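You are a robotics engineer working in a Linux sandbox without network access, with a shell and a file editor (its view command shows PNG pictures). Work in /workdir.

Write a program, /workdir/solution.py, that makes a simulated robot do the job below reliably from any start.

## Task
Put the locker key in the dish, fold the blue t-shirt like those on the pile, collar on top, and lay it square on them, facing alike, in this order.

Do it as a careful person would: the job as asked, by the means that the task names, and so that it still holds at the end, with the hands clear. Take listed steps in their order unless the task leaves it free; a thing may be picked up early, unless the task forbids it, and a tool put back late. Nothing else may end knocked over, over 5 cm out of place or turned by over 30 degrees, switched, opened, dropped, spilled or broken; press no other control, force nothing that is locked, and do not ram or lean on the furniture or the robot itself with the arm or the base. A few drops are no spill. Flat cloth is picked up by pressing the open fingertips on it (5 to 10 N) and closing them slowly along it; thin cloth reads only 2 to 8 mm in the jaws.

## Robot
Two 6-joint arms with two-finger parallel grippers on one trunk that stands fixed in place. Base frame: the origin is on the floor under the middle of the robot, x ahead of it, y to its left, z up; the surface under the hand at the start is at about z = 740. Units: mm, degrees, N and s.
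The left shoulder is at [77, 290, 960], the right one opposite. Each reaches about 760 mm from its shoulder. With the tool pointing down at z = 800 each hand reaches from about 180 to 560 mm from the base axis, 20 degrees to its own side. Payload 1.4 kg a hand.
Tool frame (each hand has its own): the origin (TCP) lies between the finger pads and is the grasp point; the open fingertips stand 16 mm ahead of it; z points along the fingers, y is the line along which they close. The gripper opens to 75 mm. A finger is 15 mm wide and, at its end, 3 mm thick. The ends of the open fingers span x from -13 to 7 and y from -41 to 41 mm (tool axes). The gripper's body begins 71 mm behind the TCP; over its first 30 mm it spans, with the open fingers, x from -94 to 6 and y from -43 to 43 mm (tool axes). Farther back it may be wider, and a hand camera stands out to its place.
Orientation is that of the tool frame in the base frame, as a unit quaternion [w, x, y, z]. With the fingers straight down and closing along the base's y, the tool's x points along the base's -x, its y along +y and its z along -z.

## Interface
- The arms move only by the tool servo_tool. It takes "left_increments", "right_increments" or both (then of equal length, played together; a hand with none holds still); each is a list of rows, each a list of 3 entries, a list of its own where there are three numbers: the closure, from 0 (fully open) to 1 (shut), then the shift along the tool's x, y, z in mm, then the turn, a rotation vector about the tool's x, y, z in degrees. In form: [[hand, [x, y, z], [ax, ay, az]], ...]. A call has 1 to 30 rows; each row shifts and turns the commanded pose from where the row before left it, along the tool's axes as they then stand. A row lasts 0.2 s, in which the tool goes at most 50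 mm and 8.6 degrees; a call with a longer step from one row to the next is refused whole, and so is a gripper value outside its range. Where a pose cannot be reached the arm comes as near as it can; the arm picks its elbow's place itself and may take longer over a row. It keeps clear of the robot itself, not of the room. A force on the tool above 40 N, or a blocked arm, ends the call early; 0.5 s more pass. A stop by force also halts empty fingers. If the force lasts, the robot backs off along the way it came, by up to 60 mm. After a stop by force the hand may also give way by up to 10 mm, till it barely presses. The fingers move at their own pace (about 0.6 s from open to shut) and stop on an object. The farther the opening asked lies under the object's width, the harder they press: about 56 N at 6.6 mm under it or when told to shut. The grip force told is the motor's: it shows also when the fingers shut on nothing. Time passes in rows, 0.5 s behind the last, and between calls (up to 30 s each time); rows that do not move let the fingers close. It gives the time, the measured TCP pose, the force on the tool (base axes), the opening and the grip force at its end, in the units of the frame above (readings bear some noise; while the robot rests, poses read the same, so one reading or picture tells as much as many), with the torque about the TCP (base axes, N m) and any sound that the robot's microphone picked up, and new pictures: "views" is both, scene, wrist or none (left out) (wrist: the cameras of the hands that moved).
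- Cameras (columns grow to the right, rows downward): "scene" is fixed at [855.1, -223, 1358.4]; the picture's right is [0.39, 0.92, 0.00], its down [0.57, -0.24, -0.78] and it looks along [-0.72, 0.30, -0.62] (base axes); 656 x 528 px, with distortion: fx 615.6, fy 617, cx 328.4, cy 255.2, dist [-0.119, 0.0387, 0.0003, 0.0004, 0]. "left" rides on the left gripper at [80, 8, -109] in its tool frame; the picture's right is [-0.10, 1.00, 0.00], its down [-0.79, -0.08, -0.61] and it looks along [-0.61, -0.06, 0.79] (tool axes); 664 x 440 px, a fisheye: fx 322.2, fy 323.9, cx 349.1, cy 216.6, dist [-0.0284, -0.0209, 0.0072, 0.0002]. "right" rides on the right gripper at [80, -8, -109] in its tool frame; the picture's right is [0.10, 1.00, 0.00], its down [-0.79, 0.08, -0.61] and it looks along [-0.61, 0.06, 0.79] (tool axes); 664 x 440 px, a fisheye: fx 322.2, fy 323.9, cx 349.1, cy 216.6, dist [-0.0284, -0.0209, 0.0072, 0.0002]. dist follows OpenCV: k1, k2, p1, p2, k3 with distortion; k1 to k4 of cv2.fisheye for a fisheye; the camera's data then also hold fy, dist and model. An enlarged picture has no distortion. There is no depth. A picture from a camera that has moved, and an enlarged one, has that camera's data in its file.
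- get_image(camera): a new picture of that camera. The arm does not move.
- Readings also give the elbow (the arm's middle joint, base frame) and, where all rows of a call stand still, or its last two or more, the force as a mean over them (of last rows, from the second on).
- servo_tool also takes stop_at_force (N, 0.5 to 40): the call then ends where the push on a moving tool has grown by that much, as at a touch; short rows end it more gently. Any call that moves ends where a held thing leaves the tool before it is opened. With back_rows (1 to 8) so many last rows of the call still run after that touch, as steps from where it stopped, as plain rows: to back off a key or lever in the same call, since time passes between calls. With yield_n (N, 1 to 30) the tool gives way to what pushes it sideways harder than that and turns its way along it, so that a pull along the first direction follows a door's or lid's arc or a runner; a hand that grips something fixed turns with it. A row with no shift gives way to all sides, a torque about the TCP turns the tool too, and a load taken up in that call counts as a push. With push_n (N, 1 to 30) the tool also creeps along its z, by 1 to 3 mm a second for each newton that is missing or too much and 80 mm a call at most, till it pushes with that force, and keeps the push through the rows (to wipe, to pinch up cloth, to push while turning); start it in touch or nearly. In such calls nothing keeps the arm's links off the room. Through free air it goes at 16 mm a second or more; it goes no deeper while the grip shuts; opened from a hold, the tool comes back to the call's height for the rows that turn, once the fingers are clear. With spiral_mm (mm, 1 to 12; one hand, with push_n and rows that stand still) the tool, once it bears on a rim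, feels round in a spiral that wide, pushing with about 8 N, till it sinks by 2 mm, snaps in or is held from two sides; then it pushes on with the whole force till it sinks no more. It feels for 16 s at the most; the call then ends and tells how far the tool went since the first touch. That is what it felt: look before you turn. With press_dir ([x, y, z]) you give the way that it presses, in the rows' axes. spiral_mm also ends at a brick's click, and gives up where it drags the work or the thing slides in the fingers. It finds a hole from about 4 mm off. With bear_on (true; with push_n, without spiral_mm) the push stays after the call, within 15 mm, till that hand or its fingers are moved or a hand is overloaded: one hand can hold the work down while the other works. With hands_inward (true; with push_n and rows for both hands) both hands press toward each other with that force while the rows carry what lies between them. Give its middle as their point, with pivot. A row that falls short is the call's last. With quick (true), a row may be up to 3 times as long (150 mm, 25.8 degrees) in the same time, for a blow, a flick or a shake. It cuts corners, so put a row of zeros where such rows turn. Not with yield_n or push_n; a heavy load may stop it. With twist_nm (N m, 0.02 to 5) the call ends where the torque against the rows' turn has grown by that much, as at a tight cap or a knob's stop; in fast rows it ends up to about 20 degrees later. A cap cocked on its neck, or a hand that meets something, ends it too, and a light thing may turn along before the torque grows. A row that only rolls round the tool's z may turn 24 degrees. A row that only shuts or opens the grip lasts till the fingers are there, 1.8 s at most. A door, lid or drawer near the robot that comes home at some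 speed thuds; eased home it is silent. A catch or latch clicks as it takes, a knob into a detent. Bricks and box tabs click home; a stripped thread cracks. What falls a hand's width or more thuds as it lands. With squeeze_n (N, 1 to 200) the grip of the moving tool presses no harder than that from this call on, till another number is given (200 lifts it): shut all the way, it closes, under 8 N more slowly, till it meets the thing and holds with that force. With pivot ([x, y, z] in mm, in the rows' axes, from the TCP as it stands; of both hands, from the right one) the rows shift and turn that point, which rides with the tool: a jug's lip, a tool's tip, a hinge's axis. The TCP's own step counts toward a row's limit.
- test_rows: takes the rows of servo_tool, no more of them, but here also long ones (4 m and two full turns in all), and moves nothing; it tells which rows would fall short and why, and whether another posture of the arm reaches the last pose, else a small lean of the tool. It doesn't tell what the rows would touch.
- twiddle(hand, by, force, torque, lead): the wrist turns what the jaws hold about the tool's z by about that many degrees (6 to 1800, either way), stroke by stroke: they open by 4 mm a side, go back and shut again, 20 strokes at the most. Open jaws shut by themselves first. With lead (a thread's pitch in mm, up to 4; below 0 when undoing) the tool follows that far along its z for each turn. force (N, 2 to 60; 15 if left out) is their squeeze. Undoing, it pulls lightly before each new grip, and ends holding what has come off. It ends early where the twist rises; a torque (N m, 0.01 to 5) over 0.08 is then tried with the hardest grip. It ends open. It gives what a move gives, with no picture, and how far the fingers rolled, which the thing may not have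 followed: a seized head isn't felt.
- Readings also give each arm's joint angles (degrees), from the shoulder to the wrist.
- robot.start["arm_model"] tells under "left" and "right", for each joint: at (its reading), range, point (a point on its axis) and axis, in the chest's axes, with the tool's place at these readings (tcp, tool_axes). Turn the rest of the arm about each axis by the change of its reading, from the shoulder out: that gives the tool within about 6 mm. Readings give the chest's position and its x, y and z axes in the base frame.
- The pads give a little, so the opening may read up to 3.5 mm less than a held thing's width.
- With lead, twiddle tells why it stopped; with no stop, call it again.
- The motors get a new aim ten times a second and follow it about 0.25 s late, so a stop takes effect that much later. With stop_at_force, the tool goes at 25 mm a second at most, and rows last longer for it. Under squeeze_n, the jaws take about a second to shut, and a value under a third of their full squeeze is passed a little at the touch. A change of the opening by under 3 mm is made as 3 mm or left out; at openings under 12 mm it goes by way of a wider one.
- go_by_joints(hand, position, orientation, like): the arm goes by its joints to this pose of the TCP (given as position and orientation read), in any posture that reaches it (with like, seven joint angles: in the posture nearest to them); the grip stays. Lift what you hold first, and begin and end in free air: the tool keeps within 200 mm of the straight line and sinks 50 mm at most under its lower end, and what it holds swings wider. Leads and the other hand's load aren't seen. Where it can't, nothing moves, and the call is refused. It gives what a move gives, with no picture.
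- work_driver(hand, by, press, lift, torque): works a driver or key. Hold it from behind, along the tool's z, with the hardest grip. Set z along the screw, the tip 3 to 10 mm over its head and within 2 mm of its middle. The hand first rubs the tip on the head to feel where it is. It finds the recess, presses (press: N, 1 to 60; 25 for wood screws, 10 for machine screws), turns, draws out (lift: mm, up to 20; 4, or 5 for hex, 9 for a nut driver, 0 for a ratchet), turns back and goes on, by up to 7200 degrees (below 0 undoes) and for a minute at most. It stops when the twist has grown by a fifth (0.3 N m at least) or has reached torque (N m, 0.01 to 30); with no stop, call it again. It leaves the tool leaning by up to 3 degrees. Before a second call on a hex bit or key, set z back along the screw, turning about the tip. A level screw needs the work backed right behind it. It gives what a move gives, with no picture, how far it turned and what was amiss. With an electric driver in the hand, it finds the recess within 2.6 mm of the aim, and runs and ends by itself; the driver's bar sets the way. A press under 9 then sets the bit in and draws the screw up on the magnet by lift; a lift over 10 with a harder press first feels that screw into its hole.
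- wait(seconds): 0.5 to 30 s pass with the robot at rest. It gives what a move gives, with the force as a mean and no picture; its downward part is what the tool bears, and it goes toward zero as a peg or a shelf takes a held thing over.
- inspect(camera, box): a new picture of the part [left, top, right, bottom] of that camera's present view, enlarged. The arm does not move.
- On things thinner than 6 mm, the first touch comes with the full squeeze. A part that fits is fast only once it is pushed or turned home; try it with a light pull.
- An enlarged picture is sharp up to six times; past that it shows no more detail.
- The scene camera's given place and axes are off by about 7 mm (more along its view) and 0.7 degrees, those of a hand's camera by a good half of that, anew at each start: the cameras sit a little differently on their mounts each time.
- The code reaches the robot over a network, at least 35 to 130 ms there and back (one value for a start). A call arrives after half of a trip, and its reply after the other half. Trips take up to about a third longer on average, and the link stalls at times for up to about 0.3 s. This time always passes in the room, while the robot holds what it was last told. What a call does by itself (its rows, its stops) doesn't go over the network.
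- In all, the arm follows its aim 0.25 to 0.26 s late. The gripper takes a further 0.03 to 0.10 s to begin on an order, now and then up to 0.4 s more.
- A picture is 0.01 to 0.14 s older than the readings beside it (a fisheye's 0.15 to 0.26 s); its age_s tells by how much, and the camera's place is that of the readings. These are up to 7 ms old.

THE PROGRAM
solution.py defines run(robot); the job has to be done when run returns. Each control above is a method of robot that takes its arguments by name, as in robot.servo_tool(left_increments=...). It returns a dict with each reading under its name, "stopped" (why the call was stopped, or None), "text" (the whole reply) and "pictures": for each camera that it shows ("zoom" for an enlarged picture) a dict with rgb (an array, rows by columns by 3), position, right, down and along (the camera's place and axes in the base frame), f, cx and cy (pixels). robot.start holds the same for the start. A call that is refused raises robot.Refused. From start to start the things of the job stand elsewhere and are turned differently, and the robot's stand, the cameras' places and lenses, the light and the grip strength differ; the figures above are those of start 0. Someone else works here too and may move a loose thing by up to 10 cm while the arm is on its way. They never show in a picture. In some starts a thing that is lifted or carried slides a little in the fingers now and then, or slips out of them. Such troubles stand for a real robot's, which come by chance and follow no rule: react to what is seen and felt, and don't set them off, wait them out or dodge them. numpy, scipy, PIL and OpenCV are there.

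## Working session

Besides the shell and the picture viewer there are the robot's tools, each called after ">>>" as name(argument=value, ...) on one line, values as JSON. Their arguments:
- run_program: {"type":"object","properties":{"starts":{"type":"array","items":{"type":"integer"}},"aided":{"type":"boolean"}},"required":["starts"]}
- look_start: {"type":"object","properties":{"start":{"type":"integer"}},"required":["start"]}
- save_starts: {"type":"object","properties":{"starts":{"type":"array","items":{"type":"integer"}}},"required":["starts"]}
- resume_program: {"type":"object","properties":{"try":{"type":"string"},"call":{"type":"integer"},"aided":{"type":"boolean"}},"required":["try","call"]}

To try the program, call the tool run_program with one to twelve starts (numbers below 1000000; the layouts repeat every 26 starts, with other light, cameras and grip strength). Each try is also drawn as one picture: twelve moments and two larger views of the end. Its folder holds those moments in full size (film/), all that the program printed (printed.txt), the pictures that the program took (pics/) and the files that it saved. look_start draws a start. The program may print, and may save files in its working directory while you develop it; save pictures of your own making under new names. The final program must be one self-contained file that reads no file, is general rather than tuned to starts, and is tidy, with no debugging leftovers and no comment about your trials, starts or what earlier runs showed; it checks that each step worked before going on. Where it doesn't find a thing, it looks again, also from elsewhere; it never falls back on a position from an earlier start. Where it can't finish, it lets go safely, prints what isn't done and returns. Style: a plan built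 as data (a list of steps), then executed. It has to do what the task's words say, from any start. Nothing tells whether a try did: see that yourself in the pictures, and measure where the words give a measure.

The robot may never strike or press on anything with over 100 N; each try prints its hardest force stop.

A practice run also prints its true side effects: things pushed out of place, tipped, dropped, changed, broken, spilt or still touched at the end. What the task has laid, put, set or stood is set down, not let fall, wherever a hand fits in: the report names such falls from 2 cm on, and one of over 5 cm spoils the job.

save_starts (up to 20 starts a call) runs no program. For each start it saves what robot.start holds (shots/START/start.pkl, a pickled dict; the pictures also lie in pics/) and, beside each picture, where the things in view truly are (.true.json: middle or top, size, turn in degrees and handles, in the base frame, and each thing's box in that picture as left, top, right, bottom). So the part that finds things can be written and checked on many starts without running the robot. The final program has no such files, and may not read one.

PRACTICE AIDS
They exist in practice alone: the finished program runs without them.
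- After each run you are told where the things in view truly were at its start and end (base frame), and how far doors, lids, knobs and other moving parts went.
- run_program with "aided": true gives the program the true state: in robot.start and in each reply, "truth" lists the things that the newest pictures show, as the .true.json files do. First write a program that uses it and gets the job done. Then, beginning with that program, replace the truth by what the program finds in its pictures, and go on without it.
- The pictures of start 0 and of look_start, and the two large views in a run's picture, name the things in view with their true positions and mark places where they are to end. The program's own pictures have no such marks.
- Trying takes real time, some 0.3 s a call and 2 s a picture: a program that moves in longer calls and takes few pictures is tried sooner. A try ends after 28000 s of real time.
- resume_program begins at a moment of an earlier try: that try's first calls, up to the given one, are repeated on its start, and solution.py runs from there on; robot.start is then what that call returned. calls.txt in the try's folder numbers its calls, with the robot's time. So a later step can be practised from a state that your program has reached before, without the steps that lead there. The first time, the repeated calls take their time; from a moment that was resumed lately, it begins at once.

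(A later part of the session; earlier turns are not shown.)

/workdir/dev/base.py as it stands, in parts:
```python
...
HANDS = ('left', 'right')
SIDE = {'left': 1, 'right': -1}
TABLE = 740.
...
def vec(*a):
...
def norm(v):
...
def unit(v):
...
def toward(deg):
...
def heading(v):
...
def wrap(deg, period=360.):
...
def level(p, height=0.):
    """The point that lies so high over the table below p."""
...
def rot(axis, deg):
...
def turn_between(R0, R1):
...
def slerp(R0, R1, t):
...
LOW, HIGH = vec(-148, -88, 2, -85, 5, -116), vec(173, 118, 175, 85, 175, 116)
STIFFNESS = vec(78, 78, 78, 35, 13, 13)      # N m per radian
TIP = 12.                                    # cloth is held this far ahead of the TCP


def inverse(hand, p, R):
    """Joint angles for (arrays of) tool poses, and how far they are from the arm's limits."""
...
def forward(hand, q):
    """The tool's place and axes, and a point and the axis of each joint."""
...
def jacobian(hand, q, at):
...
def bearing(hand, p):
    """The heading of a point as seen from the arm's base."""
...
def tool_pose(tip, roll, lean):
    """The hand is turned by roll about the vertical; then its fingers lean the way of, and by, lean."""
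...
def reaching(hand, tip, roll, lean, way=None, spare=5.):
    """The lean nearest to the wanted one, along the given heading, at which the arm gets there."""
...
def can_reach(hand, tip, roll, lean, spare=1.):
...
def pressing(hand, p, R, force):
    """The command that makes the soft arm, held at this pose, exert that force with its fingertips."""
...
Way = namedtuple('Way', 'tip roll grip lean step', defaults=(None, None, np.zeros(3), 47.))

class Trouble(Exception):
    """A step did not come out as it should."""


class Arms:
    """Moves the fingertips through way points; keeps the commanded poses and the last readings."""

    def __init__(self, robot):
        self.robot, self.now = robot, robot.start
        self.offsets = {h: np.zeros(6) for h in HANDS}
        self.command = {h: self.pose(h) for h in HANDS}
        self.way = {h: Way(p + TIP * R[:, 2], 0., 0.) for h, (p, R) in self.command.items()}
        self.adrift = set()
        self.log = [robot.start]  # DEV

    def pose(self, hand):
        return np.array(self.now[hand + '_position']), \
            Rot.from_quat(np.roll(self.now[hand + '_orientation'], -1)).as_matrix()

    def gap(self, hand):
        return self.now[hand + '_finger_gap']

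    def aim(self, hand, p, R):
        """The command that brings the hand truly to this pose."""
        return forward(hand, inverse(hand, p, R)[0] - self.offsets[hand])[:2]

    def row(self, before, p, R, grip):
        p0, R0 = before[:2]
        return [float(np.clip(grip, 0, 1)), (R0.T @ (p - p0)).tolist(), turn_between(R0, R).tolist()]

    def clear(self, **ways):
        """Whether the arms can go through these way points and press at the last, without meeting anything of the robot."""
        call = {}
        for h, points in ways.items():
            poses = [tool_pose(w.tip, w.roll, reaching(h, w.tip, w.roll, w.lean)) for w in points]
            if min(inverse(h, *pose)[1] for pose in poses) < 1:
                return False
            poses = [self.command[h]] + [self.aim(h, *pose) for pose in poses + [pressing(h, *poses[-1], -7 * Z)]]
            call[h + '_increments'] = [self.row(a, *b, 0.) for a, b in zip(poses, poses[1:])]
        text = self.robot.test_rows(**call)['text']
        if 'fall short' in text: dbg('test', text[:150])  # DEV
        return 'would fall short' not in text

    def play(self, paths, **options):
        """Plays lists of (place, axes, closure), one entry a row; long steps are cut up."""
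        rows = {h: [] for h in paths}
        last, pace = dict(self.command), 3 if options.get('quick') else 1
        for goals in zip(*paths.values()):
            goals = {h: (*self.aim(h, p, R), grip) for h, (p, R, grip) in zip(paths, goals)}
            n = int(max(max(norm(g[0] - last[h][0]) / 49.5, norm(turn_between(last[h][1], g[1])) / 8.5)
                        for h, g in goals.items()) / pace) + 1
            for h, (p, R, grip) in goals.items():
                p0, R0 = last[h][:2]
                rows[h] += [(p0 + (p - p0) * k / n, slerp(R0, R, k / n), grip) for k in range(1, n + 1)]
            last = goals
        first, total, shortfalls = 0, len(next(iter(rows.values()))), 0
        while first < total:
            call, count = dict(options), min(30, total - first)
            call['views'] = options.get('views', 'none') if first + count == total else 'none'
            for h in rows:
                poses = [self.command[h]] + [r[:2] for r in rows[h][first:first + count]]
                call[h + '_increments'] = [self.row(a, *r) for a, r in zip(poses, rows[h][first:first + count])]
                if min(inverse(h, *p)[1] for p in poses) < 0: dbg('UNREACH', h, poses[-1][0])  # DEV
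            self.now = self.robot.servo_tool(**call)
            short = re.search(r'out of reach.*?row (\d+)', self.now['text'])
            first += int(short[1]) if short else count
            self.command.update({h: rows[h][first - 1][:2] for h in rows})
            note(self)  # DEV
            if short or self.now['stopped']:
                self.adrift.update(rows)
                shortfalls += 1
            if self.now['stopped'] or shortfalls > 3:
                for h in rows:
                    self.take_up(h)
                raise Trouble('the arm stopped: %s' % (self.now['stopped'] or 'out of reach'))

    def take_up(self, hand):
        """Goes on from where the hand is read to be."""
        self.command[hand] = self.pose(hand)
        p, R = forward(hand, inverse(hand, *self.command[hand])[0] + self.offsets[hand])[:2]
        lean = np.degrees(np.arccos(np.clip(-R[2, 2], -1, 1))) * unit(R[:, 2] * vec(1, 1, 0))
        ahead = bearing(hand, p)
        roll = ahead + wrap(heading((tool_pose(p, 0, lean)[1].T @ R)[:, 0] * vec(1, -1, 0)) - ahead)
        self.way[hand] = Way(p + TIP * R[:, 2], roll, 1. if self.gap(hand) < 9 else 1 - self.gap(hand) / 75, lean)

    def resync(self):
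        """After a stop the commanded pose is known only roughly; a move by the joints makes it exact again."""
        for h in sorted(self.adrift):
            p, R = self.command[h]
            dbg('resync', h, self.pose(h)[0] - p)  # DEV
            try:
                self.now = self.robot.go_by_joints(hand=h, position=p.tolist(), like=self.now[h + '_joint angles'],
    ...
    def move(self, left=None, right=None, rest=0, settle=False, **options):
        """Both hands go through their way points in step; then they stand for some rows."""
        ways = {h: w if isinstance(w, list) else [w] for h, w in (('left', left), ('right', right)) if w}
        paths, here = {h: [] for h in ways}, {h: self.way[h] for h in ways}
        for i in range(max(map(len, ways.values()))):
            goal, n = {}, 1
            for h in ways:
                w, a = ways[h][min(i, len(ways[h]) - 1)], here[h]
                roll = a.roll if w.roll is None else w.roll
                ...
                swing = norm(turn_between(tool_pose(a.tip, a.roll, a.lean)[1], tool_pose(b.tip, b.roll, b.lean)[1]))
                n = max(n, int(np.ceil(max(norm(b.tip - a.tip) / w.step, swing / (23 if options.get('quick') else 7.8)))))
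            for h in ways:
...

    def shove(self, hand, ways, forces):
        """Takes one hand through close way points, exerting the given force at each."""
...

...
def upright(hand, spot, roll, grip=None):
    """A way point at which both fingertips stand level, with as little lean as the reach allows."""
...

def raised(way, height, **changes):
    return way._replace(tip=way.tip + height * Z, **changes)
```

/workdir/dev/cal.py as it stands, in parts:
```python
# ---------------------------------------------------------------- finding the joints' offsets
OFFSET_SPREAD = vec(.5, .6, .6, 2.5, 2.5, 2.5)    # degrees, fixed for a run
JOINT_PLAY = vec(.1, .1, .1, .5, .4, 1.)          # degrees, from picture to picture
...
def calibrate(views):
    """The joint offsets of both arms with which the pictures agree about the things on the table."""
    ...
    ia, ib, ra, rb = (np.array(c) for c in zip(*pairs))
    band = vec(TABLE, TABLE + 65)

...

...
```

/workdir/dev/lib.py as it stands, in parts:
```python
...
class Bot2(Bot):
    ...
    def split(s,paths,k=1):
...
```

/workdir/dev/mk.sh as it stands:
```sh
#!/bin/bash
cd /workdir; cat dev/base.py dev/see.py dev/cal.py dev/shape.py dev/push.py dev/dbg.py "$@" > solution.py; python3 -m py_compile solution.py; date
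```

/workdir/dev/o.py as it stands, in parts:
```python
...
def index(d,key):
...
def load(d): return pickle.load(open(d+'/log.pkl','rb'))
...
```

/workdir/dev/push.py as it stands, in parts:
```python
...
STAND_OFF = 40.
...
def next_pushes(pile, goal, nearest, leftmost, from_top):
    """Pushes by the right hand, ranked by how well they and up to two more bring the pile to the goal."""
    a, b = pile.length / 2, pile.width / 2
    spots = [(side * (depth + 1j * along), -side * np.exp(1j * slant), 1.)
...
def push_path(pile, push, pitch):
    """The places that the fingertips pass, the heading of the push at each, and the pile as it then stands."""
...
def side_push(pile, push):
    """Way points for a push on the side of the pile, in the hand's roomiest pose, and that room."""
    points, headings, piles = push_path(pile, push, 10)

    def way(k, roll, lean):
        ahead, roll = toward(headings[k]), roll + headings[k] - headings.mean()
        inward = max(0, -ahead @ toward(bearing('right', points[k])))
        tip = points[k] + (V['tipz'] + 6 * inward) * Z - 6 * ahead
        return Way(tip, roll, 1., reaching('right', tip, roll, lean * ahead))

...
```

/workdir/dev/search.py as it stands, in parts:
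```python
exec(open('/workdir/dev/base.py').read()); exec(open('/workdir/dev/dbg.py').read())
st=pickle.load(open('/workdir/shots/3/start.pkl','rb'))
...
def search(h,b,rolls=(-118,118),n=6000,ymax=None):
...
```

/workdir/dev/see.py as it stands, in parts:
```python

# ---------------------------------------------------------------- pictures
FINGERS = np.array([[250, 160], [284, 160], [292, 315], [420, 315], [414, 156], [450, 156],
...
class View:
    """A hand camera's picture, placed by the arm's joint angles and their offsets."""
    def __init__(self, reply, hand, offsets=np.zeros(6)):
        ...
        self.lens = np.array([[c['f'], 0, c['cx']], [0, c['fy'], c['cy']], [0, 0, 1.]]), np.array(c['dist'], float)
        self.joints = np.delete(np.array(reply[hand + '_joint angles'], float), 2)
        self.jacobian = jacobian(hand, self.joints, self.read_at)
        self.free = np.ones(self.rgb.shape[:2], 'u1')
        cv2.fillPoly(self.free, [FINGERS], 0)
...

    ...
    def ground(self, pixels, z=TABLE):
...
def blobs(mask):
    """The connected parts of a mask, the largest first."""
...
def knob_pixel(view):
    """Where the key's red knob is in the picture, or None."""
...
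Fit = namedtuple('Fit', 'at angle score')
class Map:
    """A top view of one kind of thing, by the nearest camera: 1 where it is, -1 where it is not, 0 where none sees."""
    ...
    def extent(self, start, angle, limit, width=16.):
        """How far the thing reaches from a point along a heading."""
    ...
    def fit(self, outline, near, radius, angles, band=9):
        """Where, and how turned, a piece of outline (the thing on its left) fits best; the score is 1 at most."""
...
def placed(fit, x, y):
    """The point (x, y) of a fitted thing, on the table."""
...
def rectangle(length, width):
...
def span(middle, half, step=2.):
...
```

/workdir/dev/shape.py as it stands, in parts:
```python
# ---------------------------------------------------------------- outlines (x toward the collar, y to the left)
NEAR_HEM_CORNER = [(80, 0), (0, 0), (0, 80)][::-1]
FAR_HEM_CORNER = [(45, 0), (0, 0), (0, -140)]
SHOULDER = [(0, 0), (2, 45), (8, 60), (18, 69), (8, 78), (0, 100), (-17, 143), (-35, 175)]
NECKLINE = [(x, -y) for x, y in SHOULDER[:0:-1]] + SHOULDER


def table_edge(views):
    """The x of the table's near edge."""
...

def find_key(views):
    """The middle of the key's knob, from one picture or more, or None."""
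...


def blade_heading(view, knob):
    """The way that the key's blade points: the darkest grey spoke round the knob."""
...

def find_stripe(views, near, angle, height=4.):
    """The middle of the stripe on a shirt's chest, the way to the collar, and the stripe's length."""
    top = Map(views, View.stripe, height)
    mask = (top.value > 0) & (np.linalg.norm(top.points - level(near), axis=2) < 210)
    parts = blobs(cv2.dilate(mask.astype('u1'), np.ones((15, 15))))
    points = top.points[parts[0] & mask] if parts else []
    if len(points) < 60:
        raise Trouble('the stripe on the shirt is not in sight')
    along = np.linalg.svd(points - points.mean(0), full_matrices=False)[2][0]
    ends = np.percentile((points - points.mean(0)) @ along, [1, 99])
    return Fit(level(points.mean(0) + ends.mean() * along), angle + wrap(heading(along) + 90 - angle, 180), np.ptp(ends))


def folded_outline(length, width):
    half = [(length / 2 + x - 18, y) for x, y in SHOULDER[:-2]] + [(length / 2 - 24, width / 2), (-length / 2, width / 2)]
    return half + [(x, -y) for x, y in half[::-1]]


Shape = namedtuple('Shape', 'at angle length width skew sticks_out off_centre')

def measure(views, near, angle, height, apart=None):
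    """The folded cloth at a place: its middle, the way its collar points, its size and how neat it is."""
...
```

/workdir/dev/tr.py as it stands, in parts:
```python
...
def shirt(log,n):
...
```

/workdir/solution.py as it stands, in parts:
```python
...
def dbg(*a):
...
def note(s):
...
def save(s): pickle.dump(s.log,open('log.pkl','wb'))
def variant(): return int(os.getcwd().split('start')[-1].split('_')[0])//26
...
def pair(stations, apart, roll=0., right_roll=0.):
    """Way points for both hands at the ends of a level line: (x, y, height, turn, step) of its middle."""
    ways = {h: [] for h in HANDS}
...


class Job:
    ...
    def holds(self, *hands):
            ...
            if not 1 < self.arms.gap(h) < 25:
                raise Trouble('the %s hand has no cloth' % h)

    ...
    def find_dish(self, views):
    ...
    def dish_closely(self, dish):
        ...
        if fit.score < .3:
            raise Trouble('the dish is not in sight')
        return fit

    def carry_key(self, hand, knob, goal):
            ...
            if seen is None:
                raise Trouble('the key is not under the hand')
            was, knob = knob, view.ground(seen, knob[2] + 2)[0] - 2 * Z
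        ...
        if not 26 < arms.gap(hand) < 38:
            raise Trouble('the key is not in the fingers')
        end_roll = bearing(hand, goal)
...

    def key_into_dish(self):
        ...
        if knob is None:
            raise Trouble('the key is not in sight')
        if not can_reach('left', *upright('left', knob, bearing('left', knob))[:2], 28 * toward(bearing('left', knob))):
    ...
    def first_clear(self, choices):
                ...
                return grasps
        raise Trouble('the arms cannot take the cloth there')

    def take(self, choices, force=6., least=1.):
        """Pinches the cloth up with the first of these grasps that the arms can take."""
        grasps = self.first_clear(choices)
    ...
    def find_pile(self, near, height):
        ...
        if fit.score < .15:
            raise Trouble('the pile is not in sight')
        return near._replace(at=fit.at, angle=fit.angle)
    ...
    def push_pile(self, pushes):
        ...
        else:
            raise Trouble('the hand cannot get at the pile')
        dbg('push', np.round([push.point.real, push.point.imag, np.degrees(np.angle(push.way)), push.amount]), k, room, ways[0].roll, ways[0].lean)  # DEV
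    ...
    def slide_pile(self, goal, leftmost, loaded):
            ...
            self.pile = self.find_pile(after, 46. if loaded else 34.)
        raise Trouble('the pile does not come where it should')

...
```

```bash
cd /workdir; mkdir -p dev/old022; cp dev/{base,see,cal,shape,push,job,e9}.py dev/old022/
python3 - <<'E'
import re
p='/workdir/dev/base.py'; s=open(p).read()
s=s.replace('''STIFFNESS = vec(78, 78, 78, 35, 13, 13)      # N m per radian
''','''STIFFNESS = vec(78, 78, 78, 35, 13, 13)      # N m per radian
FRICTION = vec(.3, .45, .45, .8, .35, .3)    # degrees that a joint trails its command, at least
''')
a=s.index('class Arms:'); b=s.index('    def take_up(')
s=s[:a]+'''class Arms:
    """Moves the fingertips through way points; keeps the commanded poses and the last readings."""

    def __init__(self, robot):
        self.robot, self.now = robot, robot.start
        self.offsets = {h: np.zeros(6) for h in HANDS}
        self.command = {h: self.pose(h) for h in HANDS}
        self.way = {h: Way(p + TIP * R[:, 2], 0., 0.) for h, (p, R) in self.command.items()}
        self.trailing = {h: joints(self.now, h) for h in HANDS}     # where friction alone would leave the joints
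        self.adrift = set()
        self.log = [robot.start]  # DEV

    def pose(self, hand):
        return np.array(self.now[hand + '_position']), \\
            Rot.from_quat(np.roll(self.now[hand + '_orientation'], -1)).as_matrix()

    def tip(self, hand):
        p, R = forward(hand, joints(self.now, hand) + self.offsets[hand])[:2]
        return p + TIP * R[:, 2]

    def gap(self, hand):
        return self.now[hand + '_finger_gap']

    def aim(self, hand, p, R):
        """The command that brings the hand truly to this pose."""
        return forward(hand, inverse(hand, p, R)[0] - self.offsets[hand])[:2]

    def clear(self, **ways):
        """Whether the arms can go through these way points and press at the last, without meeting the robot."""
        call = {}
        for h, points in ways.items():
            poses = [tool_pose(w.tip, w.roll, reaching(h, w.tip, w.roll, w.lean)) for w in points]
            if min(inverse(h, *pose)[1] for pose in poses) < 1:
                return False
            poses = [self.aim(h, *pose) for pose in poses + [pressing(h, *poses[-1], -7 * Z)]]
            call[h + '_increments'] = increments(self.command[h], [(*pose, 0.) for pose in poses])
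        text = self.robot.test_rows(**call)['text']
        if 'fall short' in text: dbg('test', text[:150])  # DEV
        return 'would fall short' not in text

    def cut_up(self, goals):
        """Adds goals wherever the step from one to the next is too long for a row."""
        rows, last = [], self.command
        for goal in goals:
            n = 1 + int(max(max(norm(p - last[h][0]) / 49.5, norm(turn_between(last[h][1], R)) / 8.5)
                            for h, (p, R, _) in goal.items()))
            rows += [{h: (last[h][0] + (p - last[h][0]) * k / n, slerp(last[h][1], R, k / n), grip)
                      for h, (p, R, grip) in goal.items()} for k in range(1, n + 1)]
            last = goal
        return rows

    def play(self, paths, views='none', jolts=0):
        """Plays lists of (place, axes, closure), one entry a row, and goes on after so many stops by force."""
        goals = [{h: (*self.aim(h, p, R), grip) for h, (p, R, grip) in zip(paths, row)} for row in zip(*paths.values())]
        shortfalls = 0
        while goals:
            goals = self.cut_up(goals)
            call = {h + '_increments': increments(self.command[h], [g[h] for g in goals[:30]]) for h in paths}
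            if min(inverse(h, *g[h][:2])[1] for h in paths for g in goals) < 0: dbg('UNREACH', [g[0] for g in goals[-1].values()])  # DEV
            self.now = self.robot.servo_tool(**call, views=views if len(goals) <= 30 else 'none')
            early = re.search(r'(?:out of reach.*?|stopped in )row (\\d+)', self.now['text'])
            count, stopped = int(early[1]) if early else 30, self.now['stopped']
            done, goals = goals[:count], goals[count:]
            for h in paths:
                self.command[h] = done[-1][h][:2]
                for goal in done:
                    q = inverse(h, *goal[h][:2])[0]
                    self.trailing[h] = np.clip(self.trailing[h], q - FRICTION, q + FRICTION)
            note(self)  # DEV
            if early or stopped:
                self.adrift.update(paths)
                shortfalls += 1
            if stopped or shortfalls > 3:
                for h in paths:
                    self.take_up(h)
                if 'force' not in str(stopped) or shortfalls > jolts:
                    raise Trouble('the arm stopped: %s' % (stopped or 'out of reach'))
                goals = done[-1:] + goals

'''+s[b:]
s=s.replace('''        self.command[hand] = self.pose(hand)
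        p, R = forward''','''        self.command[hand], self.trailing[hand] = self.pose(hand), joints(self.now, hand)
        p, R = forward''')
s=s.replace('''class Trouble(Exception):
    """A step did not come out as it should."""
''','''class Trouble(Exception):
    """A step did not come out as it should."""


def joints(reply, hand):
    return np.delete(np.array(reply[hand + '_joint angles'], float), 2)


def increments(start, goals):
    """The rows that lead from a pose through a list of (place, axes, closure)."""
    return [[float(np.clip(grip, 0, 1)), (R0.T @ (p - p0)).tolist(), turn_between(R0, R).tolist()]
            for (p0, R0, *_), (p, R, grip) in zip([start] + goals, goals)]
''')
s=s.replace("swing / (23 if options.get('quick') else 7.8)","swing / 7.8")
s=s.replace('''    def shove(self''','''    def creep(self, hand, *ways):
        """Goes to close way points, one a call, and makes up for what the joints are seen to lag."""
        for w in ways:
            w = w._replace(lean=reaching(hand, w.tip, w.roll, w.lean))
            goal, read = inverse(hand, *tool_pose(w.tip, w.roll, w.lean))[0], joints(self.now, hand)
            lead = self.trailing[hand] - read + FRICTION * np.clip((goal - self.offsets[hand] - read) / .2, -1, 1)
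            (p0, R0), (p, R) = self.command[hand], forward(hand, goal + np.clip(lead, -3, 3))[:2]
            p0, R0 = forward(hand, inverse(hand, p0, R0)[0] + self.offsets[hand])[:2]
            self.play({hand: [(p0 + (p - p0) * t, slerp(R0, R, t), w.grip) for t in (.5, 1, 1)]})
            self.way[hand] = w
            dbg('creep', self.tip(hand) - w.tip, lead)  # DEV

    def shove(self''')
s=s.replace('''def raised(way''','''def sighting(hand, target, roll, distance=330.):
    """A way point from which the camera sees the target clear of the fingers."""
    lean = np.zeros(3)
    for _ in range(8):
        tip = target - tool_pose(target, roll, lean)[1] @ (vec(80, 0, -109 - TIP) + distance * vec(-.21, 0, .98))
        lean = (lean + reaching(hand, tip, roll, np.zeros(3), spare=7.)) / 2
    return Way(tip, roll, 0., lean)


def raised(way''')
open(p,'w').write(s)

p='/workdir/dev/see.py'; s=open(p).read()
s=s.replace('''        self.joints = np.delete(np.array(reply[hand + '_joint angles'], float), 2)
        self.jacobian = jacobian(hand, self.joints, self.read_at)
''','''        self.jacobian = jacobian(hand, joints(reply, hand), self.read_at)
''')
open(p,'w').write(s)

p='/workdir/dev/cal.py'; s=open(p).read()
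s=s.replace('vec(.5, .6, .6, 2.5, 2.5, 2.5)   ','vec(.35, .35, .35, 2.5, 2.5, 2.5)').replace('band = vec(TABLE, TABLE + 65)','band = vec(TABLE - 10, TABLE + 75)')
open(p,'w').write(s)

p='/workdir/dev/shape.py'; s=open(p).read()
s=s.replace('''NEAR_HEM_CORNER = [(80, 0), (0, 0), (0, 80)][::-1]''','''NEAR_HEM_CORNER = [(0, 80), (0, 0), (80, 0)]''')
s=s.replace('''SHOULDER = [(0, 0), (2, 45), (8, 60), (18, 69), (8, 78), (0, 100), (-17, 143), (-35, 175)]
NECKLINE = [(x, -y) for x, y in SHOULDER[:0:-1]] + SHOULDER
''','''HALF_NECKLINE = [(0, 0), (2, 45), (8, 60), (18, 69), (8, 78), (0, 100)]
NECKLINE = [(x, -y) for x, y in HALF_NECKLINE[:0:-1]] + HALF_NECKLINE
LENGTH, WIDTH = 355., 274.              # of a folded shirt
STRIPE_TO_MIDDLE, STRIPE_TO_NECK, STRIPE_TO_HEM = 47., 198., 440.
''')
a=s.index('def folded_outline'); b=s.index('Shape = namedtuple')
s=s[:a]+s[b:]
open(p,'w').write(s)

p='/workdir/dev/push.py'; s=open(p).read()
s=s.replace('a, b = pile.length / 2, pile.width / 2','a, b = LENGTH / 2, WIDTH / 2').replace('pile.length / 2','LENGTH / 2').replace('pile.width / 2','WIDTH / 2')
s=s.replace('''        inward = max(0, -ahead @ toward(bearing('right', points[k])))
        tip = points[k] + (V['tipz'] + 6 * inward) * Z - 6 * ahead
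''','''        tip = points[k] + 17 * Z - 6 * ahead
''').replace('push_path(pile, push, 10)','push_path(pile, push, 22)')
open(p,'w').write(s)
E
cat > dev/job.py <<'E'


# ---------------------------------------------------------------- the job
def outlook(tip, roll, lean):
    return Way(vec(*tip), roll, 0., vec(*lean, 0))


CORNERS = dict(left=outlook((308, 429, 1244), -55, (53, 1)), right=outlook((308, -429, 1244), 55, (53, -1)))
OVER_RIGHT = dict(left=outlook((230, 140, 1120), -3, (12, -25)), right=outlook((345, -221, 1319), -88, (61, -4)))
OVER_LEFT = dict(left=outlook((345, 221, 1319), 88, (61, 4)), right=outlook((230, -140, 1120), 3, (12, 25)))
LANE = 140.                                     # the y along which the shirt is spread
DISH_ASIDE = 485.                               # the y at which the dish is clear of the spread shirt
PILE_NEAR = Fit(vec(490, -350, TABLE), -62., 1.)    # where both hands reach over the pile
PILE_HEIGHT = 39.


def pair(stations, apart, roll=0., right_roll=0.):
    """Way points for both hands at the ends of a level line: (x, y, height, turn, step) of its middle."""
    ways = {h: [] for h in HANDS}
    for x, y, z, turn, step in stations:
        for h in HANDS:
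            tip = vec(x, y, TABLE + 5 + z) + SIDE[h] * apart / 2 * toward(turn + 90)
            ahead, wanted = bearing(h, tip), roll + turn + right_roll * (h == 'right')
            ways[h].append(Way(tip, np.clip(wanted, ahead - 108, ahead + 108), step=step))
    return ways


class Job:
    def __init__(self, robot):
        self.arms = Arms(robot)
        self.dish_home = self.pile_home = None
        self.laid = False
        self.floor = 9.

    # ------------------------------------------------------------ shared moves
    def look(self, **ways):
        self.arms.move(**ways, rest=2, settle=True, views='wrist')
        views = [View(self.arms.now, h, self.arms.offsets[h]) for h in ways]
        self.arms.resync()
        return views

    def look_round(self):
        return [view for poses in (OVER_LEFT, OVER_RIGHT, CORNERS) for view in self.look(**poses)]

    def holds(self, *hands):
        for h in hands:
            if not 1 < self.arms.gap(h) < 25:
                raise Trouble('the %s hand has no cloth' % h)

    def carry(self, **ways):
        self.arms.move(**ways, jolts=2)
        self.holds(*ways)

    def let_go(self, *hands, back=0.):
        ways = {}
        for h in hands:
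            w = self.arms.way[h]._replace(grip=.65)
            off = w._replace(tip=w.tip - back * unit(w.lean) + 30 * Z, step=15)
            ways[h] = [raised(w, 1.5), w, raised(w, 1.5), off, Way(off.tip + 100 * Z, w.roll)]
        self.arms.move(**ways)

    def pinch(self, force=6., **grasps):
        """Pinches the cloth up from just above it; a hand that gets none presses harder."""
        missed = grasps
        for more in (0, 1.5, 3):
            self.arms.pinch(**missed, force=force + more)
            dbg('gaps', [self.arms.gap(h) for h in grasps])  # DEV
            missed = {h: w for h, w in grasps.items() if self.arms.gap(h) < 1}
            if not missed:
                break
            self.arms.move(**{h: [raised(w, 4, grip=1.), raised(w, 6), raised(w, 6), raised(w, 35)]
                              for h, w in missed.items()})
        self.holds(*grasps)

    def take(self, choices, force=6.):
        """Pinches the cloth up with the first of these grasps that the arms can take."""
        for grasps in choices:
            if self.arms.clear(**{h: [raised(w, 170), raised(w, 70), w] for h, w in grasps.items()}):
                dbg('choice', [(round(w.roll), round(norm(w.lean))) for w in grasps.values()])  # DEV
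                self.arms.move(**{h: [raised(w, 170), raised(w, 70)] for h, w in grasps.items()})
                self.pinch(force, **grasps)
                return grasps
        raise Trouble('the arms cannot take the cloth there')

    def stand_clear(self):
        """Sets down what the hands hold and takes them out of the way."""
        arms = self.arms
        busy = [h for h in HANDS if arms.way[h].grip > .9 and arms.gap(h) > 1]
        lowered = {}
        for h in busy:
            w = arms.way[h]
            spot = vec(max(w.tip[0], self.front + 40), w.tip[1], 0)
            height = min(w.tip[2] - TABLE, 20 if arms.gap(h) > 25 else 60)
            lowered[h] = [Way(level(spot, w.tip[2] - TABLE)), Way(level(spot, height), step=30)]
        if busy:
            arms.move(**lowered)
            self.let_go(*busy)
        low = {h: raised(w, 130, step=30) for h, w in arms.way.items() if w.tip[2] < TABLE + 130}
        if low:
            arms.move(**low)
        for h in sorted(HANDS, key=lambda h: -SIDE[h] * arms.way[h].tip[1]):
            arms.move(**{h: CORNERS[h]})

    def survey(self):
        views = [View(self.arms.now, h) for h in HANDS if h in self.arms.now['pictures']] + self.look_round()
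        self.arms.offsets = calibrate(views)
        self.front, self.views = table_edge(views[-6:]), views[-2:]
        dbg('survey', self.front, self.arms.offsets)  # DEV

    # ------------------------------------------------------------ the key and the dish
    def see_dish(self, near):
        """The dish from close by, and that picture; where it is gone, it is sought from afar."""
        grip = float(self.arms.way['left'].grip > .9)
        for _ in range(3):
            view, = self.look(left=upright('left', level(near, 140), 0., grip))
            dish = Map([view], View.dark, 23.).fit(DISH, near, 130, span(0, 45, 3))
            dbg('dish', near, dish)  # DEV
            if dish.score > .45 and norm(dish.at - level(near)) < 50:
                return dish, view
            near = dish.at if dish.score > .45 else find_dish(self.look(left=CORNERS['left']._replace(grip=grip))).at
        raise Trouble('the dish is not in sight')

    def pick_key(self, hand, knob):
        """Lifts the key by its knob; tells how its blade stands to the hand."""
        arms, roll = self.arms, bearing(hand, knob)
        for _ in range(3):
            view, = self.look(**{hand: raised(upright(hand, knob, roll, 0.), 75)})
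            seen = knob_pixel(view)
            if seen is None:
                raise Trouble('the key is not under the hand')
            was, knob = knob, view.ground(seen, knob[2] + 2)[0] - 2 * Z
            if norm(knob - was) < 25:
                break
        blade = blade_heading(view, knob)
        dbg('key', knob, blade)  # DEV
        off = wrap(blade - roll, 180)
        roll += off - np.clip(off, -40, 40)
        grasp = upright(hand, knob + (hand == 'right') * 3 * Z - 2 * Z, roll, .2)
        arms.move(**{hand: [raised(grasp, 50), raised(grasp, 12, step=20)]})
        arms.creep(hand, grasp)
        arms.squeeze(hand, 1.)
        if not 26 < arms.gap(hand) < 38:
            arms.squeeze(hand, .2)
            raise Trouble('the key is not in the fingers')
        arms.move(**{hand: raised(grasp, 75, grip=1.)})
        return blade - roll

    def set_key(self, hand, goal, blade):
        """Sets the key down with its middle at the goal."""
        arms, roll = self.arms, bearing(hand, goal)
        down = upright(hand, goal + 10 * Z - 12 * toward(roll + blade), roll, 1.)
        arms.move(**{hand: [raised(down, 75), raised(down, 12, step=20)]})
        if arms.gap(hand) < 15:
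            raise Trouble('the key has left the fingers')
        arms.creep(hand, down)
        arms.squeeze(hand, .38)
        arms.move(**{hand: [raised(down, 50, grip=.38, step=25), raised(down, 160, grip=.38)]})

    def key_into_dish(self):
        views, self.views = self.views or self.look(**CORNERS), None
        dish, knob = find_dish(views), find_key(views)
        if knob is None:
            knob = find_key(self.look_round())
        if knob is None:
            raise Trouble('the key is not in sight')
        ahead = bearing('left', knob)
        if not can_reach('left', knob, ahead, 28 * toward(ahead)):
            spot = free_spot(views, self.front)
            self.set_key('right', spot, self.pick_key('right', knob))
            seen = find_key(self.look(right=CORNERS['right']))
            knob = level(spot, 12) if seen is None else seen
        if norm(level(knob) - dish.at) > 40:
            blade = self.pick_key('left', knob)
            self.arms.move(left=upright('left', level(dish.at, 95), 0., 1.))
            dish, _ = self.see_dish(dish.at)
            self.set_key('left', level(dish.at, 4), blade)
        self.dish = self.dish_with_key(dish.at)

    def dish_with_key(self, near):
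        dish, view = self.see_dish(near)
        knob = find_key([view])
        if knob is None or abs((knob - dish.at) @ rot(Z, dish.angle))[:2].max() > 42:
            raise Trouble('the key is not in the dish')
        return dish

    def slide_dish(self, goal, near_enough):
        """Draws the dish along by its rim until it is seen at the goal."""
        arms = self.arms
        for _ in range(4):
            dish = self.dish
            if norm(dish.at - goal) < near_enough:
                return
            roll = wrap(dish.angle, 90)
            rim = upright('left', level(dish.at, 9) + 51 * toward(roll + 90), roll, .6)
            end = upright('left', rim.tip + goal - dish.at + 6 * unit(goal - dish.at), roll, 1.)
            arms.move(left=[raised(rim, 60), rim._replace(step=20)], rest=1)
            arms.squeeze('left', 1.)
            if 1 < arms.gap('left') < 15:
                arms.move(left=end._replace(step=30), rest=1)
            arms.squeeze('left', .65)
            arms.move(left=raised(arms.way['left'], 50, step=25))
            self.dish = self.dish_with_key(arms.way['left'].tip - 51 * toward(roll + 90))
        raise Trouble('the dish does not come where it should')

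    def dish_aside(self):
        if self.dish_home is None:
            self.dish_home = self.dish.at
        self.slide_dish(level((self.dish.at[0], max(self.dish.at[1], DISH_ASIDE))), 20)
        self.arms.move(left=CORNERS['left'])

    def dish_back(self):
        if self.dish_home is not None:
            self.dish = self.dish_with_key(self.dish.at)
            self.slide_dish(self.dish_home, 16)
            self.arms.move(left=CORNERS['left'])

    # ------------------------------------------------------------ the pile
    def see_pile(self, near):
        """Where the pile stands, by the stripe of its top shirt."""
        pose, height = OVER_RIGHT['right'], PILE_HEIGHT + 22 * self.laid
        for y in (np.clip(near.at[1] + 270, -221, -90), -300, -60):
            views = self.look(right=pose._replace(tip=vec(pose.tip[0], y, pose.tip[2])))
            stripe = find_stripe(views, placed(near, -STRIPE_TO_MIDDLE, 0), near.angle, height)
            dbg('pile', near[:2], stripe)  # DEV
            if stripe:
                self.views = views
                return stripe._replace(at=placed(stripe, STRIPE_TO_MIDDLE, 0))
        raise Trouble('the pile is not in sight')

    def drag_pile(self, push):
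        """Slides the pile by pressing on its top."""
        points, headings, piles = push_path(self.pile, push, 20)
        points, headings = points + [points[-1] + 14 * toward(headings[-1])], np.r_[headings, headings[-1]]
        ways = [Way(p + (PILE_HEIGHT + 2) * Z, bearing('right', p), 1.) for p in points]
        forces = [5.3 * toward(a) - 6 * Z for a in headings]
        self.arms.move(right=[raised(ways[0], 130), raised(ways[0], 45), raised(ways[0], 22, step=15)])
        self.arms.shove('right', [raised(ways[0], k) for k in (14, 7, 0, 0, 0, 0, 0)] + ways + ways[-1:] * 4,
                        [-f * Z for f in (0, 0, 0, 1.5, 3, 4.5, 6)] + forces + forces[-1:] + [-f * Z for f in (4.8, 2.4, 0)])
        self.arms.move(right=raised(ways[-1], 130))
        return piles[-1]

    def push_pile(self, pushes):
        """Slides the pile by its side, with the fingertips just over the table, by the first push that has room."""
        arms = self.arms
        for push in pushes:
            ways, room = side_push(self.pile, push)
            if room > -4:
                break
        else:
            raise Trouble('the hand cannot get at the pile')
        dbg('push', np.round([push.point.real, push.point.imag, np.degrees(np.angle(push.way)), push.amount]), room, ways[0].roll, ways[0].lean)  # DEV
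        _, headings, piles = push_path(self.pile, push, 22)
        first, last = toward(headings[0]), toward(headings[-1])
        ways = [ways[0]._replace(tip=ways[0].tip - k * STAND_OFF * first) for k in (1, .5)] + ways
        start = ways[0]._replace(tip=level(ways[0].tip, self.floor))
        arms.move(right=[raised(start, 170), raised(start, 70), raised(start, 25, step=20)])
        if start.tip[0] > self.front + 25:
            arms.shove('right', [raised(start, k) for k in (15, 6, 0, 0, 0, 0)], [-f * Z for f in (0, 0, 0, 2.5, 5, 5)])
            self.floor = np.clip(arms.tip('right')[2] - TABLE, -4, 16)
            dbg('floor', arms.tip('right')[2] - TABLE)  # DEV
            arms.move(right=raised(start, 25))
        try:
            arms.creep('right', *[w._replace(tip=level(w.tip, self.floor + V['hover'])) for w in ways])
        except Trouble as e:
            dbg('STOP', e)  # DEV
        dbg('pushed')  # DEV
        end = arms.way['right']
        end = end._replace(tip=end.tip - .7 * STAND_OFF * last + 14 * Z, step=20)
        arms.move(right=[end, raised(end, 170, step=47)])
        return piles[-1]

    def slide_pile(self, goal, leftmost):
        for count in range(10):
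            slack = count * self.laid
            if norm(self.pile.at - goal.at) < 18 + 1.5 * slack and abs(self.pile.angle - goal.angle) < 6 + slack:
                return
            pushes = next_pushes(self.pile, goal, min(self.front + 90, goal.at[0]), leftmost, not self.laid)
            if not pushes:
                break
            if not self.laid: dbg('drag', np.round([pushes[0].point.real, np.degrees(np.angle(pushes[0].way)), pushes[0].amount]))  # DEV
            self.pile = self.see_pile(self.push_pile(pushes) if self.laid else self.drag_pile(pushes[0]))
        raise Trouble('the pile does not come where it should')

    def fetch_pile(self):
        self.pile = self.see_pile(Fit(vec(540, -480, TABLE), 0., 1.) if self.pile_home is None else self.pile)
        if self.pile_home is None:
            self.pile_home = self.pile
        self.slide_pile(PILE_NEAR, -120)

    def pile_back(self):
        if self.pile_home is not None:
            self.pile = self.see_pile(self.pile)
            self.slide_pile(self.pile_home, 0)

    # ------------------------------------------------------------ the shirt
    def find_corner(self, outline, near, radius, angle, looks):
        """A corner of the hem, from the first of these looks that shows it well."""
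        fits = []
        for poses in looks:
            fits.append(Map(self.look(**poses)).fit(outline, near, radius, span(angle, 21, 3)))
            dbg('corner', fits[-1])  # DEV
            if fits[-1].score > .7:
                break
        best = max(fits, key=lambda fit: fit.score)
        if best.score < .45:
            raise Trouble('a corner of the hem is not in sight')
        return best

    def spread(self):
        """Takes the hem by its corners, lifts the shirt and draws it flat toward the robot."""
        arms = self.arms
        corner = self.find_corner(NEAR_HEM_CORNER, vec(self.front + 60, 230, 0), 150, -90,
                                  [dict(right=OVER_LEFT['right']), dict(left=CORNERS['left'])])
        spot = placed(corner, 20, 26)
        near = upright('right', spot, bearing('right', spot) - 20, .4)
        arms.move(right=[Way(vec(max(self.front + 90, 330), -50, 950), 45, .4), raised(near, 70)])
        self.pinch(right=near)
        end = level(spot + vec(3, -376, 0), 60)
        self.carry(right=[raised(near, 40, grip=1.), Way(end + vec(-10, 170, 0), near.roll), Way(end, 90)])
        corner = self.find_corner(FAR_HEM_CORNER, end + 432 * toward(67), 70, -23,
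                                  [dict(left=CORNERS['left']), dict(left=sighting('left', level(end) + 432 * toward(67), -20))])
        far = upright('left', placed(corner, 22, -22), corner.angle, .4)
        arms.move(left=raised(far, 70))
        self.pinch(left=far)
        for path in ([(430, 250, 47), (330, 560, 47), (330, 705, 40), (330, 706, 40)],
                     [(560, 690, 47), (620, 650, 47), (665, 595, 45), (680, 560, 40), (270, 200, 35), (268, 25, 35)]):
            self.carry(**pair([(x, LANE, z, 0, step) for x, z, step in path], 460, 0, 120))
        self.let_go(*HANDS)

    def fold_in_half(self):
        """Lifts the shirt by both sides at its waist, so that it hangs double, and lays it down chest up."""
        views = self.look(**CORNERS)
        stripe, top = find_stripe(views, vec(600, LANE, 0), 0.), Map(views)
        if not stripe:
            raise Trouble('the shirt does not lie flat, chest up')
        stripe = stripe._replace(angle=stripe.angle / 2 + 2.5)
        line = placed(stripe, -V['spine'], 0)
        reach = {h: top.extent(line, stripe.angle + 90 * SIDE[h], 275) for h in HANDS}
        dbg('flat', stripe, reach)  # DEV
        self.take([{h: upright(h, line + (reach[h] - 20) * toward(stripe.angle + 90 * SIDE[h]), stripe.angle + 90, .4)
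                    for h in HANDS}])
        x, y, _ = line
        self.half = Fit(vec(max(331, self.front + 14), LANE, TABLE), -5., 1.)
        apart = max(sum(reach.values()) - 30, 445)
        self.carry(**pair([(x, y, 60, stripe.angle, 30), (x + 30, LANE, 410, 0, 40)], apart, 90))
        ways = pair([(*placed(self.half, d, 0)[:2], z, self.half.angle, step) for d, z, step in
                     ((min(370, 715 - self.half.at[0]), 385, 47), (100, 100, 47), (0, 14, 25))], apart, 90)
        for h in HANDS:
            ways[h][-1] = ways[h][-1]._replace(lean=30 * toward(self.half.angle))
        self.carry(**ways)
        self.let_go(*HANDS, back=12)

    def sight_pile(self):
        """The pile as each hand sees it from near where it will lay the shirt."""
        self.pile = pile = self.see_pile(self.pile)
        stripe, seen = placed(pile, -STRIPE_TO_MIDDLE, 0), {}
        dbg('mark', Fit(stripe, pile.angle, 1))  # DEV
        for h in ('right', 'left'):
            views = self.look(**{h: sighting(h, placed(pile, -STRIPE_TO_MIDDLE, -40) + PILE_HEIGHT * Z, pile.angle, 300.)})
            seen[h] = find_stripe(views, stripe, pile.angle, PILE_HEIGHT) or pile._replace(at=stripe)
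            dbg('sight', seen[h])  # DEV
            if h == 'right':
                self.arms.move(right=CORNERS['right'])
        angle = np.mean([pile.angle] + [s.angle for s in seen.values()])
        return {h: Fit(s.at + STRIPE_TO_MIDDLE * toward(angle), angle, 1.) for h, s in seen.items()}

    def sight_half(self):
        """The doubled shirt: its stripe as the left hand sees it, its neck as the right does, and how far it reaches."""
        far = self.look(**CORNERS)
        stripe = find_stripe(far, placed(self.half, 125, 0), self.half.angle, 8.)
        if not stripe:
            raise Trouble('the shirt does not lie doubled, chest up')
        crease = Map(far, height=6.).fit([(0, 160), (0, -160)], placed(stripe, -125, 0), 40, span(self.half.angle, 12, 1))
        axis = Fit(stripe.at, (stripe.angle + crease.angle) / 2, 1.)
        dbg('half', stripe, crease.angle, crease.score, Map(far, height=6.).extent(placed(axis, 0, -INSET), axis.angle + 180, 180))  # DEV
        left, right = self.look(left=sighting('left', placed(axis, -62, 10), axis.angle, 370.),
                                right=sighting('right', placed(axis, 175, -90), axis.angle))
        chest = find_stripe([left], axis.at, axis.angle, 8.) or axis
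        shoulders = Map([right], height=5.)
        neck = shoulders.fit(NECKLINE, placed(axis, STRIPE_TO_NECK, 0), 44, span(axis.angle, 14, 2), 6)
        dbg('close', chest, neck)  # DEV
        if neck.score < .55:
            neck = axis._replace(at=placed(axis, STRIPE_TO_NECK, 0))
        angle = (axis.angle + 2 * heading(neck.at - chest.at)) / 3
        chest, neck = chest._replace(angle=angle), neck._replace(angle=angle)
        back = Map([left], height=8.).extent(placed(chest, 0, -INSET), angle + 180, 180)
        front = STRIPE_TO_NECK - 70 + shoulders.extent(placed(neck, -70, -INSET), angle, 100)
        dbg('reach', back, front, angle)  # DEV
        return chest, neck, back, front

    def fold_onto_pile(self):
        """Lifts the doubled shirt along the line of its right fold and lays it to and fro, so that both sides go under."""
        piles = self.sight_pile()
        chest, neck, back, front = self.sight_half()
        ahead = min(165, front - 22, V['hem'] - 2 * back - 28)
        rear, fore = placed(chest, 18 - back, -INSET), placed(neck, ahead - STRIPE_TO_NECK, -INSET)
        roll = chest.angle
        grasps = self.take((dict(left=Way(rear, roll - a, .25, lean * toward(roll - a)),
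                                 right=upright('right', fore, roll + b, .25))
                            for a, b in ((0, 0), (12, 0), (15, 12), (24, 20), (32, 28), (42, 36))
                            for lean in (14, 25, 36)), 8.)
        apart, along = norm(fore - rear) + 6, (ahead + 18 - 212) / 2
        x, y, _ = (rear + fore) / 2
        ways = pair([(x, y, 100, roll + 90, 30), (x - 30, y - 10, 400, roll + 70, 40),
                     (x - 60, y - 60, 550, roll + 55, 40)], apart, -90)
        for h, grasp in grasps.items():
            ways[h][0] = raised(grasp, 100, grip=1., step=30)
            ways[h][1] = ways[h][1]._replace(lean=grasp.lean)
        self.carry(**ways)
        ways = {h: pair([(*placed(pile, along + shift, across)[:2], z + PILE_HEIGHT, pile.angle + 90 + turn, step)
                         for across, z, step, turn, shift in V['lay']], apart, -90)[h] for h, pile in piles.items()}
        for h in HANDS:
            ways[h][-1] = ways[h][-1]._replace(lean=30 * toward(piles[h].angle + 90))
        self.carry(**{h: w[:3] for h, w in ways.items()})
        self.laid = True
        self.carry(**{h: w[3:] for h, w in ways.items()})
        self.let_go(*HANDS, back=12)

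    def check(self):
        self.look(**CORNERS)
        self.pile = self.see_pile(self.pile)
        dbg('laid', measure(self.views, self.pile.at, self.pile.angle, 50.))  # DEV
E
python3 - <<'E'
p='/workdir/dev/base.py'; s=open(p).read()
s=s.replace('''    def creep(self''','''    def squeeze(self, hand, grip):
        """Opens or shuts the fingers where the hand stands."""
        self.now = self.robot.servo_tool(**{hand + '_increments': [[grip, [0, 0, 0], [0, 0, 0]]] * 2})
        self.way[hand] = self.way[hand]._replace(grip=grip)
        note(self)  # DEV
        if self.now['stopped']:
            self.adrift.add(hand)
            self.take_up(hand)

    def creep(self''')
open(p,'w').write(s)
p='/workdir/dev/shape.py'; s=open(p).read()
s=s.replace('''STRIPE_TO_MIDDLE, STRIPE_TO_NECK, STRIPE_TO_HEM = 47., 198., 440.
''','''STRIPE_TO_MIDDLE, STRIPE_TO_NECK, STRIPE_TO_HEM = 47., 198., 440.
INSET = WIDTH / 2 - 6                   # from the shirt's middle line to where it is held for a side fold
DISH = rectangle(110, 110)
''')
s=s.replace('''def find_key(views):''','''def find_dish(views):
    return Map(views, View.dark, 14.).fit(DISH, vec(440, 350, 0), 290, span(0, 45, 6))


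def free_spot(views, front):
    """A bare place on the table that both hands reach."""
    cloth = Map(views)
    room = cv2.distanceTransform((cloth.value < 0).astype('u1'), cv2.DIST_L2, 3) * cloth.PITCH
    free = cloth.points[(room > 52) & (cloth.points[..., 0] > front + 42) & (cloth.points[..., 1] < 100)]
    if not len(free):
        raise Trouble('there is no bare place to pass the key')
    return level(free[np.argmin(np.linalg.norm(free - vec(60, 300, TABLE), axis=1))])


def find_key(views):''')
a=s.index('def find_stripe'); b=s.index('Shape = namedtuple')
s=s[:a]+'''def find_stripe(views, near, angle, height=4.):
    """The middle of the stripe on a shirt's chest and the way to the collar; None unless all of it shows."""
    top = Map(views, View.stripe, height)
    mask = (top.value > 0) & (np.linalg.norm(top.points - level(near), axis=2) < 260)
    parts = blobs(cv2.dilate(mask.astype('u1'), np.ones((15, 15))))
    points = top.points[parts[0] & mask] if parts else []
    if len(points) < 60:
        return None
    along = np.linalg.svd(points - points.mean(0), full_matrices=False)[2][0]
    ends = np.percentile((points - points.mean(0)) @ along, [1, 99])
    if np.ptp(ends) < 140:
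        return None
    return Fit(level(points.mean(0) + ends.mean() * along), angle + wrap(heading(along) + 90 - angle, 180), np.ptp(ends))


'''+s[b:]
open(p,'w').write(s)
E
cat > dev/e9.py <<'E'
V={}
def run(robot):
    v=variant()%12
    P=[(-96,528,45,-6,20),(-96,529,45,-6,20),(-96,530,45,-6,20),(-76,498,40,-6,20),(44,363,35,-12,20),(200,283,35,-12,20),(172,263,35,-10,15),(-16,180,30,-4,5),(-137,14,30,0,0)]
    V.update(spine=[130,137][v%2],hem=440,lay=P,hover=9)
    j=Job(robot)
    try:
        for step in (j.survey,j.key_into_dish,j.dish_aside,j.spread,j.fetch_pile,j.fold_in_half,j.fold_onto_pile,j.check,j.pile_back,j.dish_back,j.check):
            dbg('==',step.__name__); step()
    except Trouble as e: dbg('TROUBLE',e); print(e); j.stand_clear()
    finally: save(j.arms)
E
cat > dev/fake.py <<'E'
import sys,os,pickle,tempfile,numpy as np
from scipy.spatial.transform import Rotation as Rot
src=open('/workdir/solution.py').read()
class Fake:
    class Refused(Exception): pass
    def __init__(s,n,g):
        s.start=pickle.load(open(f'/workdir/shots/{n%26}/start.pkl','rb')); s.s=dict(s.start); s.n=0; s.gap=30; s.g=g
    def go_by_joints(s,**k): return dict(s.s)
    def test_rows(s,**k): return dict(text='')
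    def servo_tool(s,**k):
        r=dict(s.s)
        for h in('left','right'):
            rows=k.get(h+'_increments')
            if not rows: continue
            assert len(rows)<=30
            p=np.array(r[h+'_position']); R=Rot.from_quat(np.roll(r[h+'_orientation'],-1))
            for g,d,a in rows:
                assert 0<=g<=1 and np.linalg.norm(d)<=50 and np.linalg.norm(a)<=8.6,(g,d,a)
                p=p+R.apply(d); R=R*Rot.from_rotvec(np.radians(a))
            r[h+'_position']=p.tolist(); r[h+'_orientation']=np.roll(R.as_quat(),1).tolist(); r[h+'_finger_gap']=max(s.gap,75*(1-g)); n=len(rows)
            r[h+'_joint angles']=np.insert(s.g['inverse'](h,p,R.as_matrix())[0],2,0).tolist()
        r['t']=round(r['t']+.2*n+.6,1); r['stopped']=None; r['text']=f'rows {n}'; s.n+=1
        s.s=r; return dict(r)
def dry(n,xe,pile,steps,show):
    d=tempfile.mkdtemp()+f'/start{n}'; os.makedirs(d); os.chdir(d); g={}
    exec(src,g); vec,Fit=g['vec'],g['Fit']; f=Fake(n,g); level=g['level']
    g['Map'].fit=lambda s,o,near,r,angles,band=9:Fit(level(near) if r<200 else vec(450,350,740),float(np.mean(angles)),1.)
    g['Map'].__init__=lambda *a,**k:None
    def stripe(v,near,angle,height=4):
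        if abs(near[0]-540+g['STRIPE_TO_MIDDLE'])<.01: return Fit(g['placed'](Fit(level(pile),pile[2],1),-47,0),pile[2],160)
        return Fit(level(near),angle,160)
    K=[vec(xe+70,-300,752),vec(xe+50,-100,752)]
    g.update(measure=lambda *a,**k:None,calibrate=lambda v:{h:np.zeros(6) for h in ('left','right')},table_edge=lambda v:xe,find_stripe=stripe,
       find_key=lambda v:K.pop(0),free_spot=lambda v,x:vec(xe+50,-100,740),knob_pixel=lambda v:1,blade_heading=lambda v,k:70.)
    g['View'].ground=lambda s,p,z:[level(s.tip,14)]
    init=g['View'].__init__
    def vi(s,r,h,*a): init(s,r,h,*a); s.tip=np.array(r[h+'_position'])
    g['View'].__init__=vi
    g['Map'].extent=lambda s,st,a,limit,width=16:{275:237,180:135,100:62}[limit]
    def dwk(s,near): f.gap=3; return s.see_dish(near)[0]
    g['Job'].dish_with_key=dwk
    g['run'](f); print('==',n,xe,pile,f.s['t'],f.n); seen=0
    for l in open('dbg.txt'):
        if l[0]=='#':
            if show and show in step: print(l.split('(')[0],l.split('|')[1].split(' e[')[0],l.split('|')[2].split(' e[')[0],l.split('[')[-1].strip())
        elif l[0]=='=': step=l.strip(); seen=0
        elif l[:4] in('push','drag') and l[4]==' ' or l[0] in 'UT' and seen<4: print(step,l.strip()[:200]); seen+=1
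if __name__=='__main__':
    for i,a in enumerate(sys.argv[2:]): dry(*eval(a),None,sys.argv[1] if i==0 else '')
E
dev/mk.sh dev/job.py dev/e9.py; python3 dev/fake.py onto "1,290,(540,-520,0)" "28,190,(470,-369,2)" "3,340,(625,-412,6)"
```

```text
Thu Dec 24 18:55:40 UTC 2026
== 1 290 (540, -520, 0) 336.2 123
== fetch_pile drag [-128.  120.  230.]
== fetch_pile drag [ 112. -120.   32.]
== fetch_pile drag [-128.   60.   23.]
#64 t=185.0   l [338 363 901]  r [ 334  -91 1323] 'rows 28']
#65 t=188.6   l [338 363 901]  r [ 434 -342  964] 'rows 15']
#66 t=192.4   l [338 363 901]  r [ 298 -428 1251] 'rows 16']
#67 t=198.0   l [ 375 -232  928]  r [ 298 -428 1251] 'rows 25']
#68 t=202.8   l [ 298  428 1251]  r [ 298 -428 1251] 'rows 21']
#69 t=207.0   l [373 155 992]  r [544 -27 933] 'rows 18']
#70 t=209.0   l [325   9 822]  r [579 -13 820] 'rows 7']
#71 t=212.2   l [313  22 739]  r [555 -25 711] 'rows 13']
#72 t=216.4   l [ 288   31 1300]  r [ 488 -151 1299] 'rows 18']
#73 t=219.2   l [ 347 -257 1312]  r [ 442 -507 1318] 'rows 11']
#74 t=225.8   l [ 301 -263  827]  r [ 427 -505  829] 'rows 30']
#75 t=226.6   l [ 286 -271  806]  r [ 414 -511  808] 'rows 1']
#76 t=229.2   l [ 281 -262  937]  r [ 408 -514  940] 'rows 10']
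== pile_back push [-178.    0.  -20.  130.] 2.9326966663226863 75.20127990536454 [  2.8 -19.8   0. ]
== pile_back push [-132.  137.  -90.   59.] 6.609337082041274 59.00079283931001 [-10.1 -17.3   0. ]
== 28 190 (470, -369, 2) 338.8 127
== fetch_pile drag [112. -90. 119.]
== fetch_pile drag [-128.  105.  166.]
== pile_back push [-178. -102.  -20.   27.] 4.877190089438221 98.2714034101789 [  1.6 -19.9   0. ]
== pile_back push [-132.  137. -110.   59.] -0.13370177065259553 43.64823036868887 [ 0.3 -1.   0. ]
== pile_back push [  66. -137.   90.   45.] 1.0134216498259843 -101.15593475563733 [8.1 3.8 0. ]
== 3 340 (625, -412, 6) 321.4 119
== fetch_pile drag [-128.  105.  119.]
== fetch_pile drag [ 112. -120.  166.]
== fetch_pile drag [-128.   90.   23.]
== pile_back push [-178. -102.  -20.   77.] 1.6235010163041583 29.599209001944907 [  3.  -19.8   0. ]
== pile_back push [-178.  -51.    0.  100.] 2.648202459339954 -135.91129110493043 [19.4 -4.7  0. ]
```

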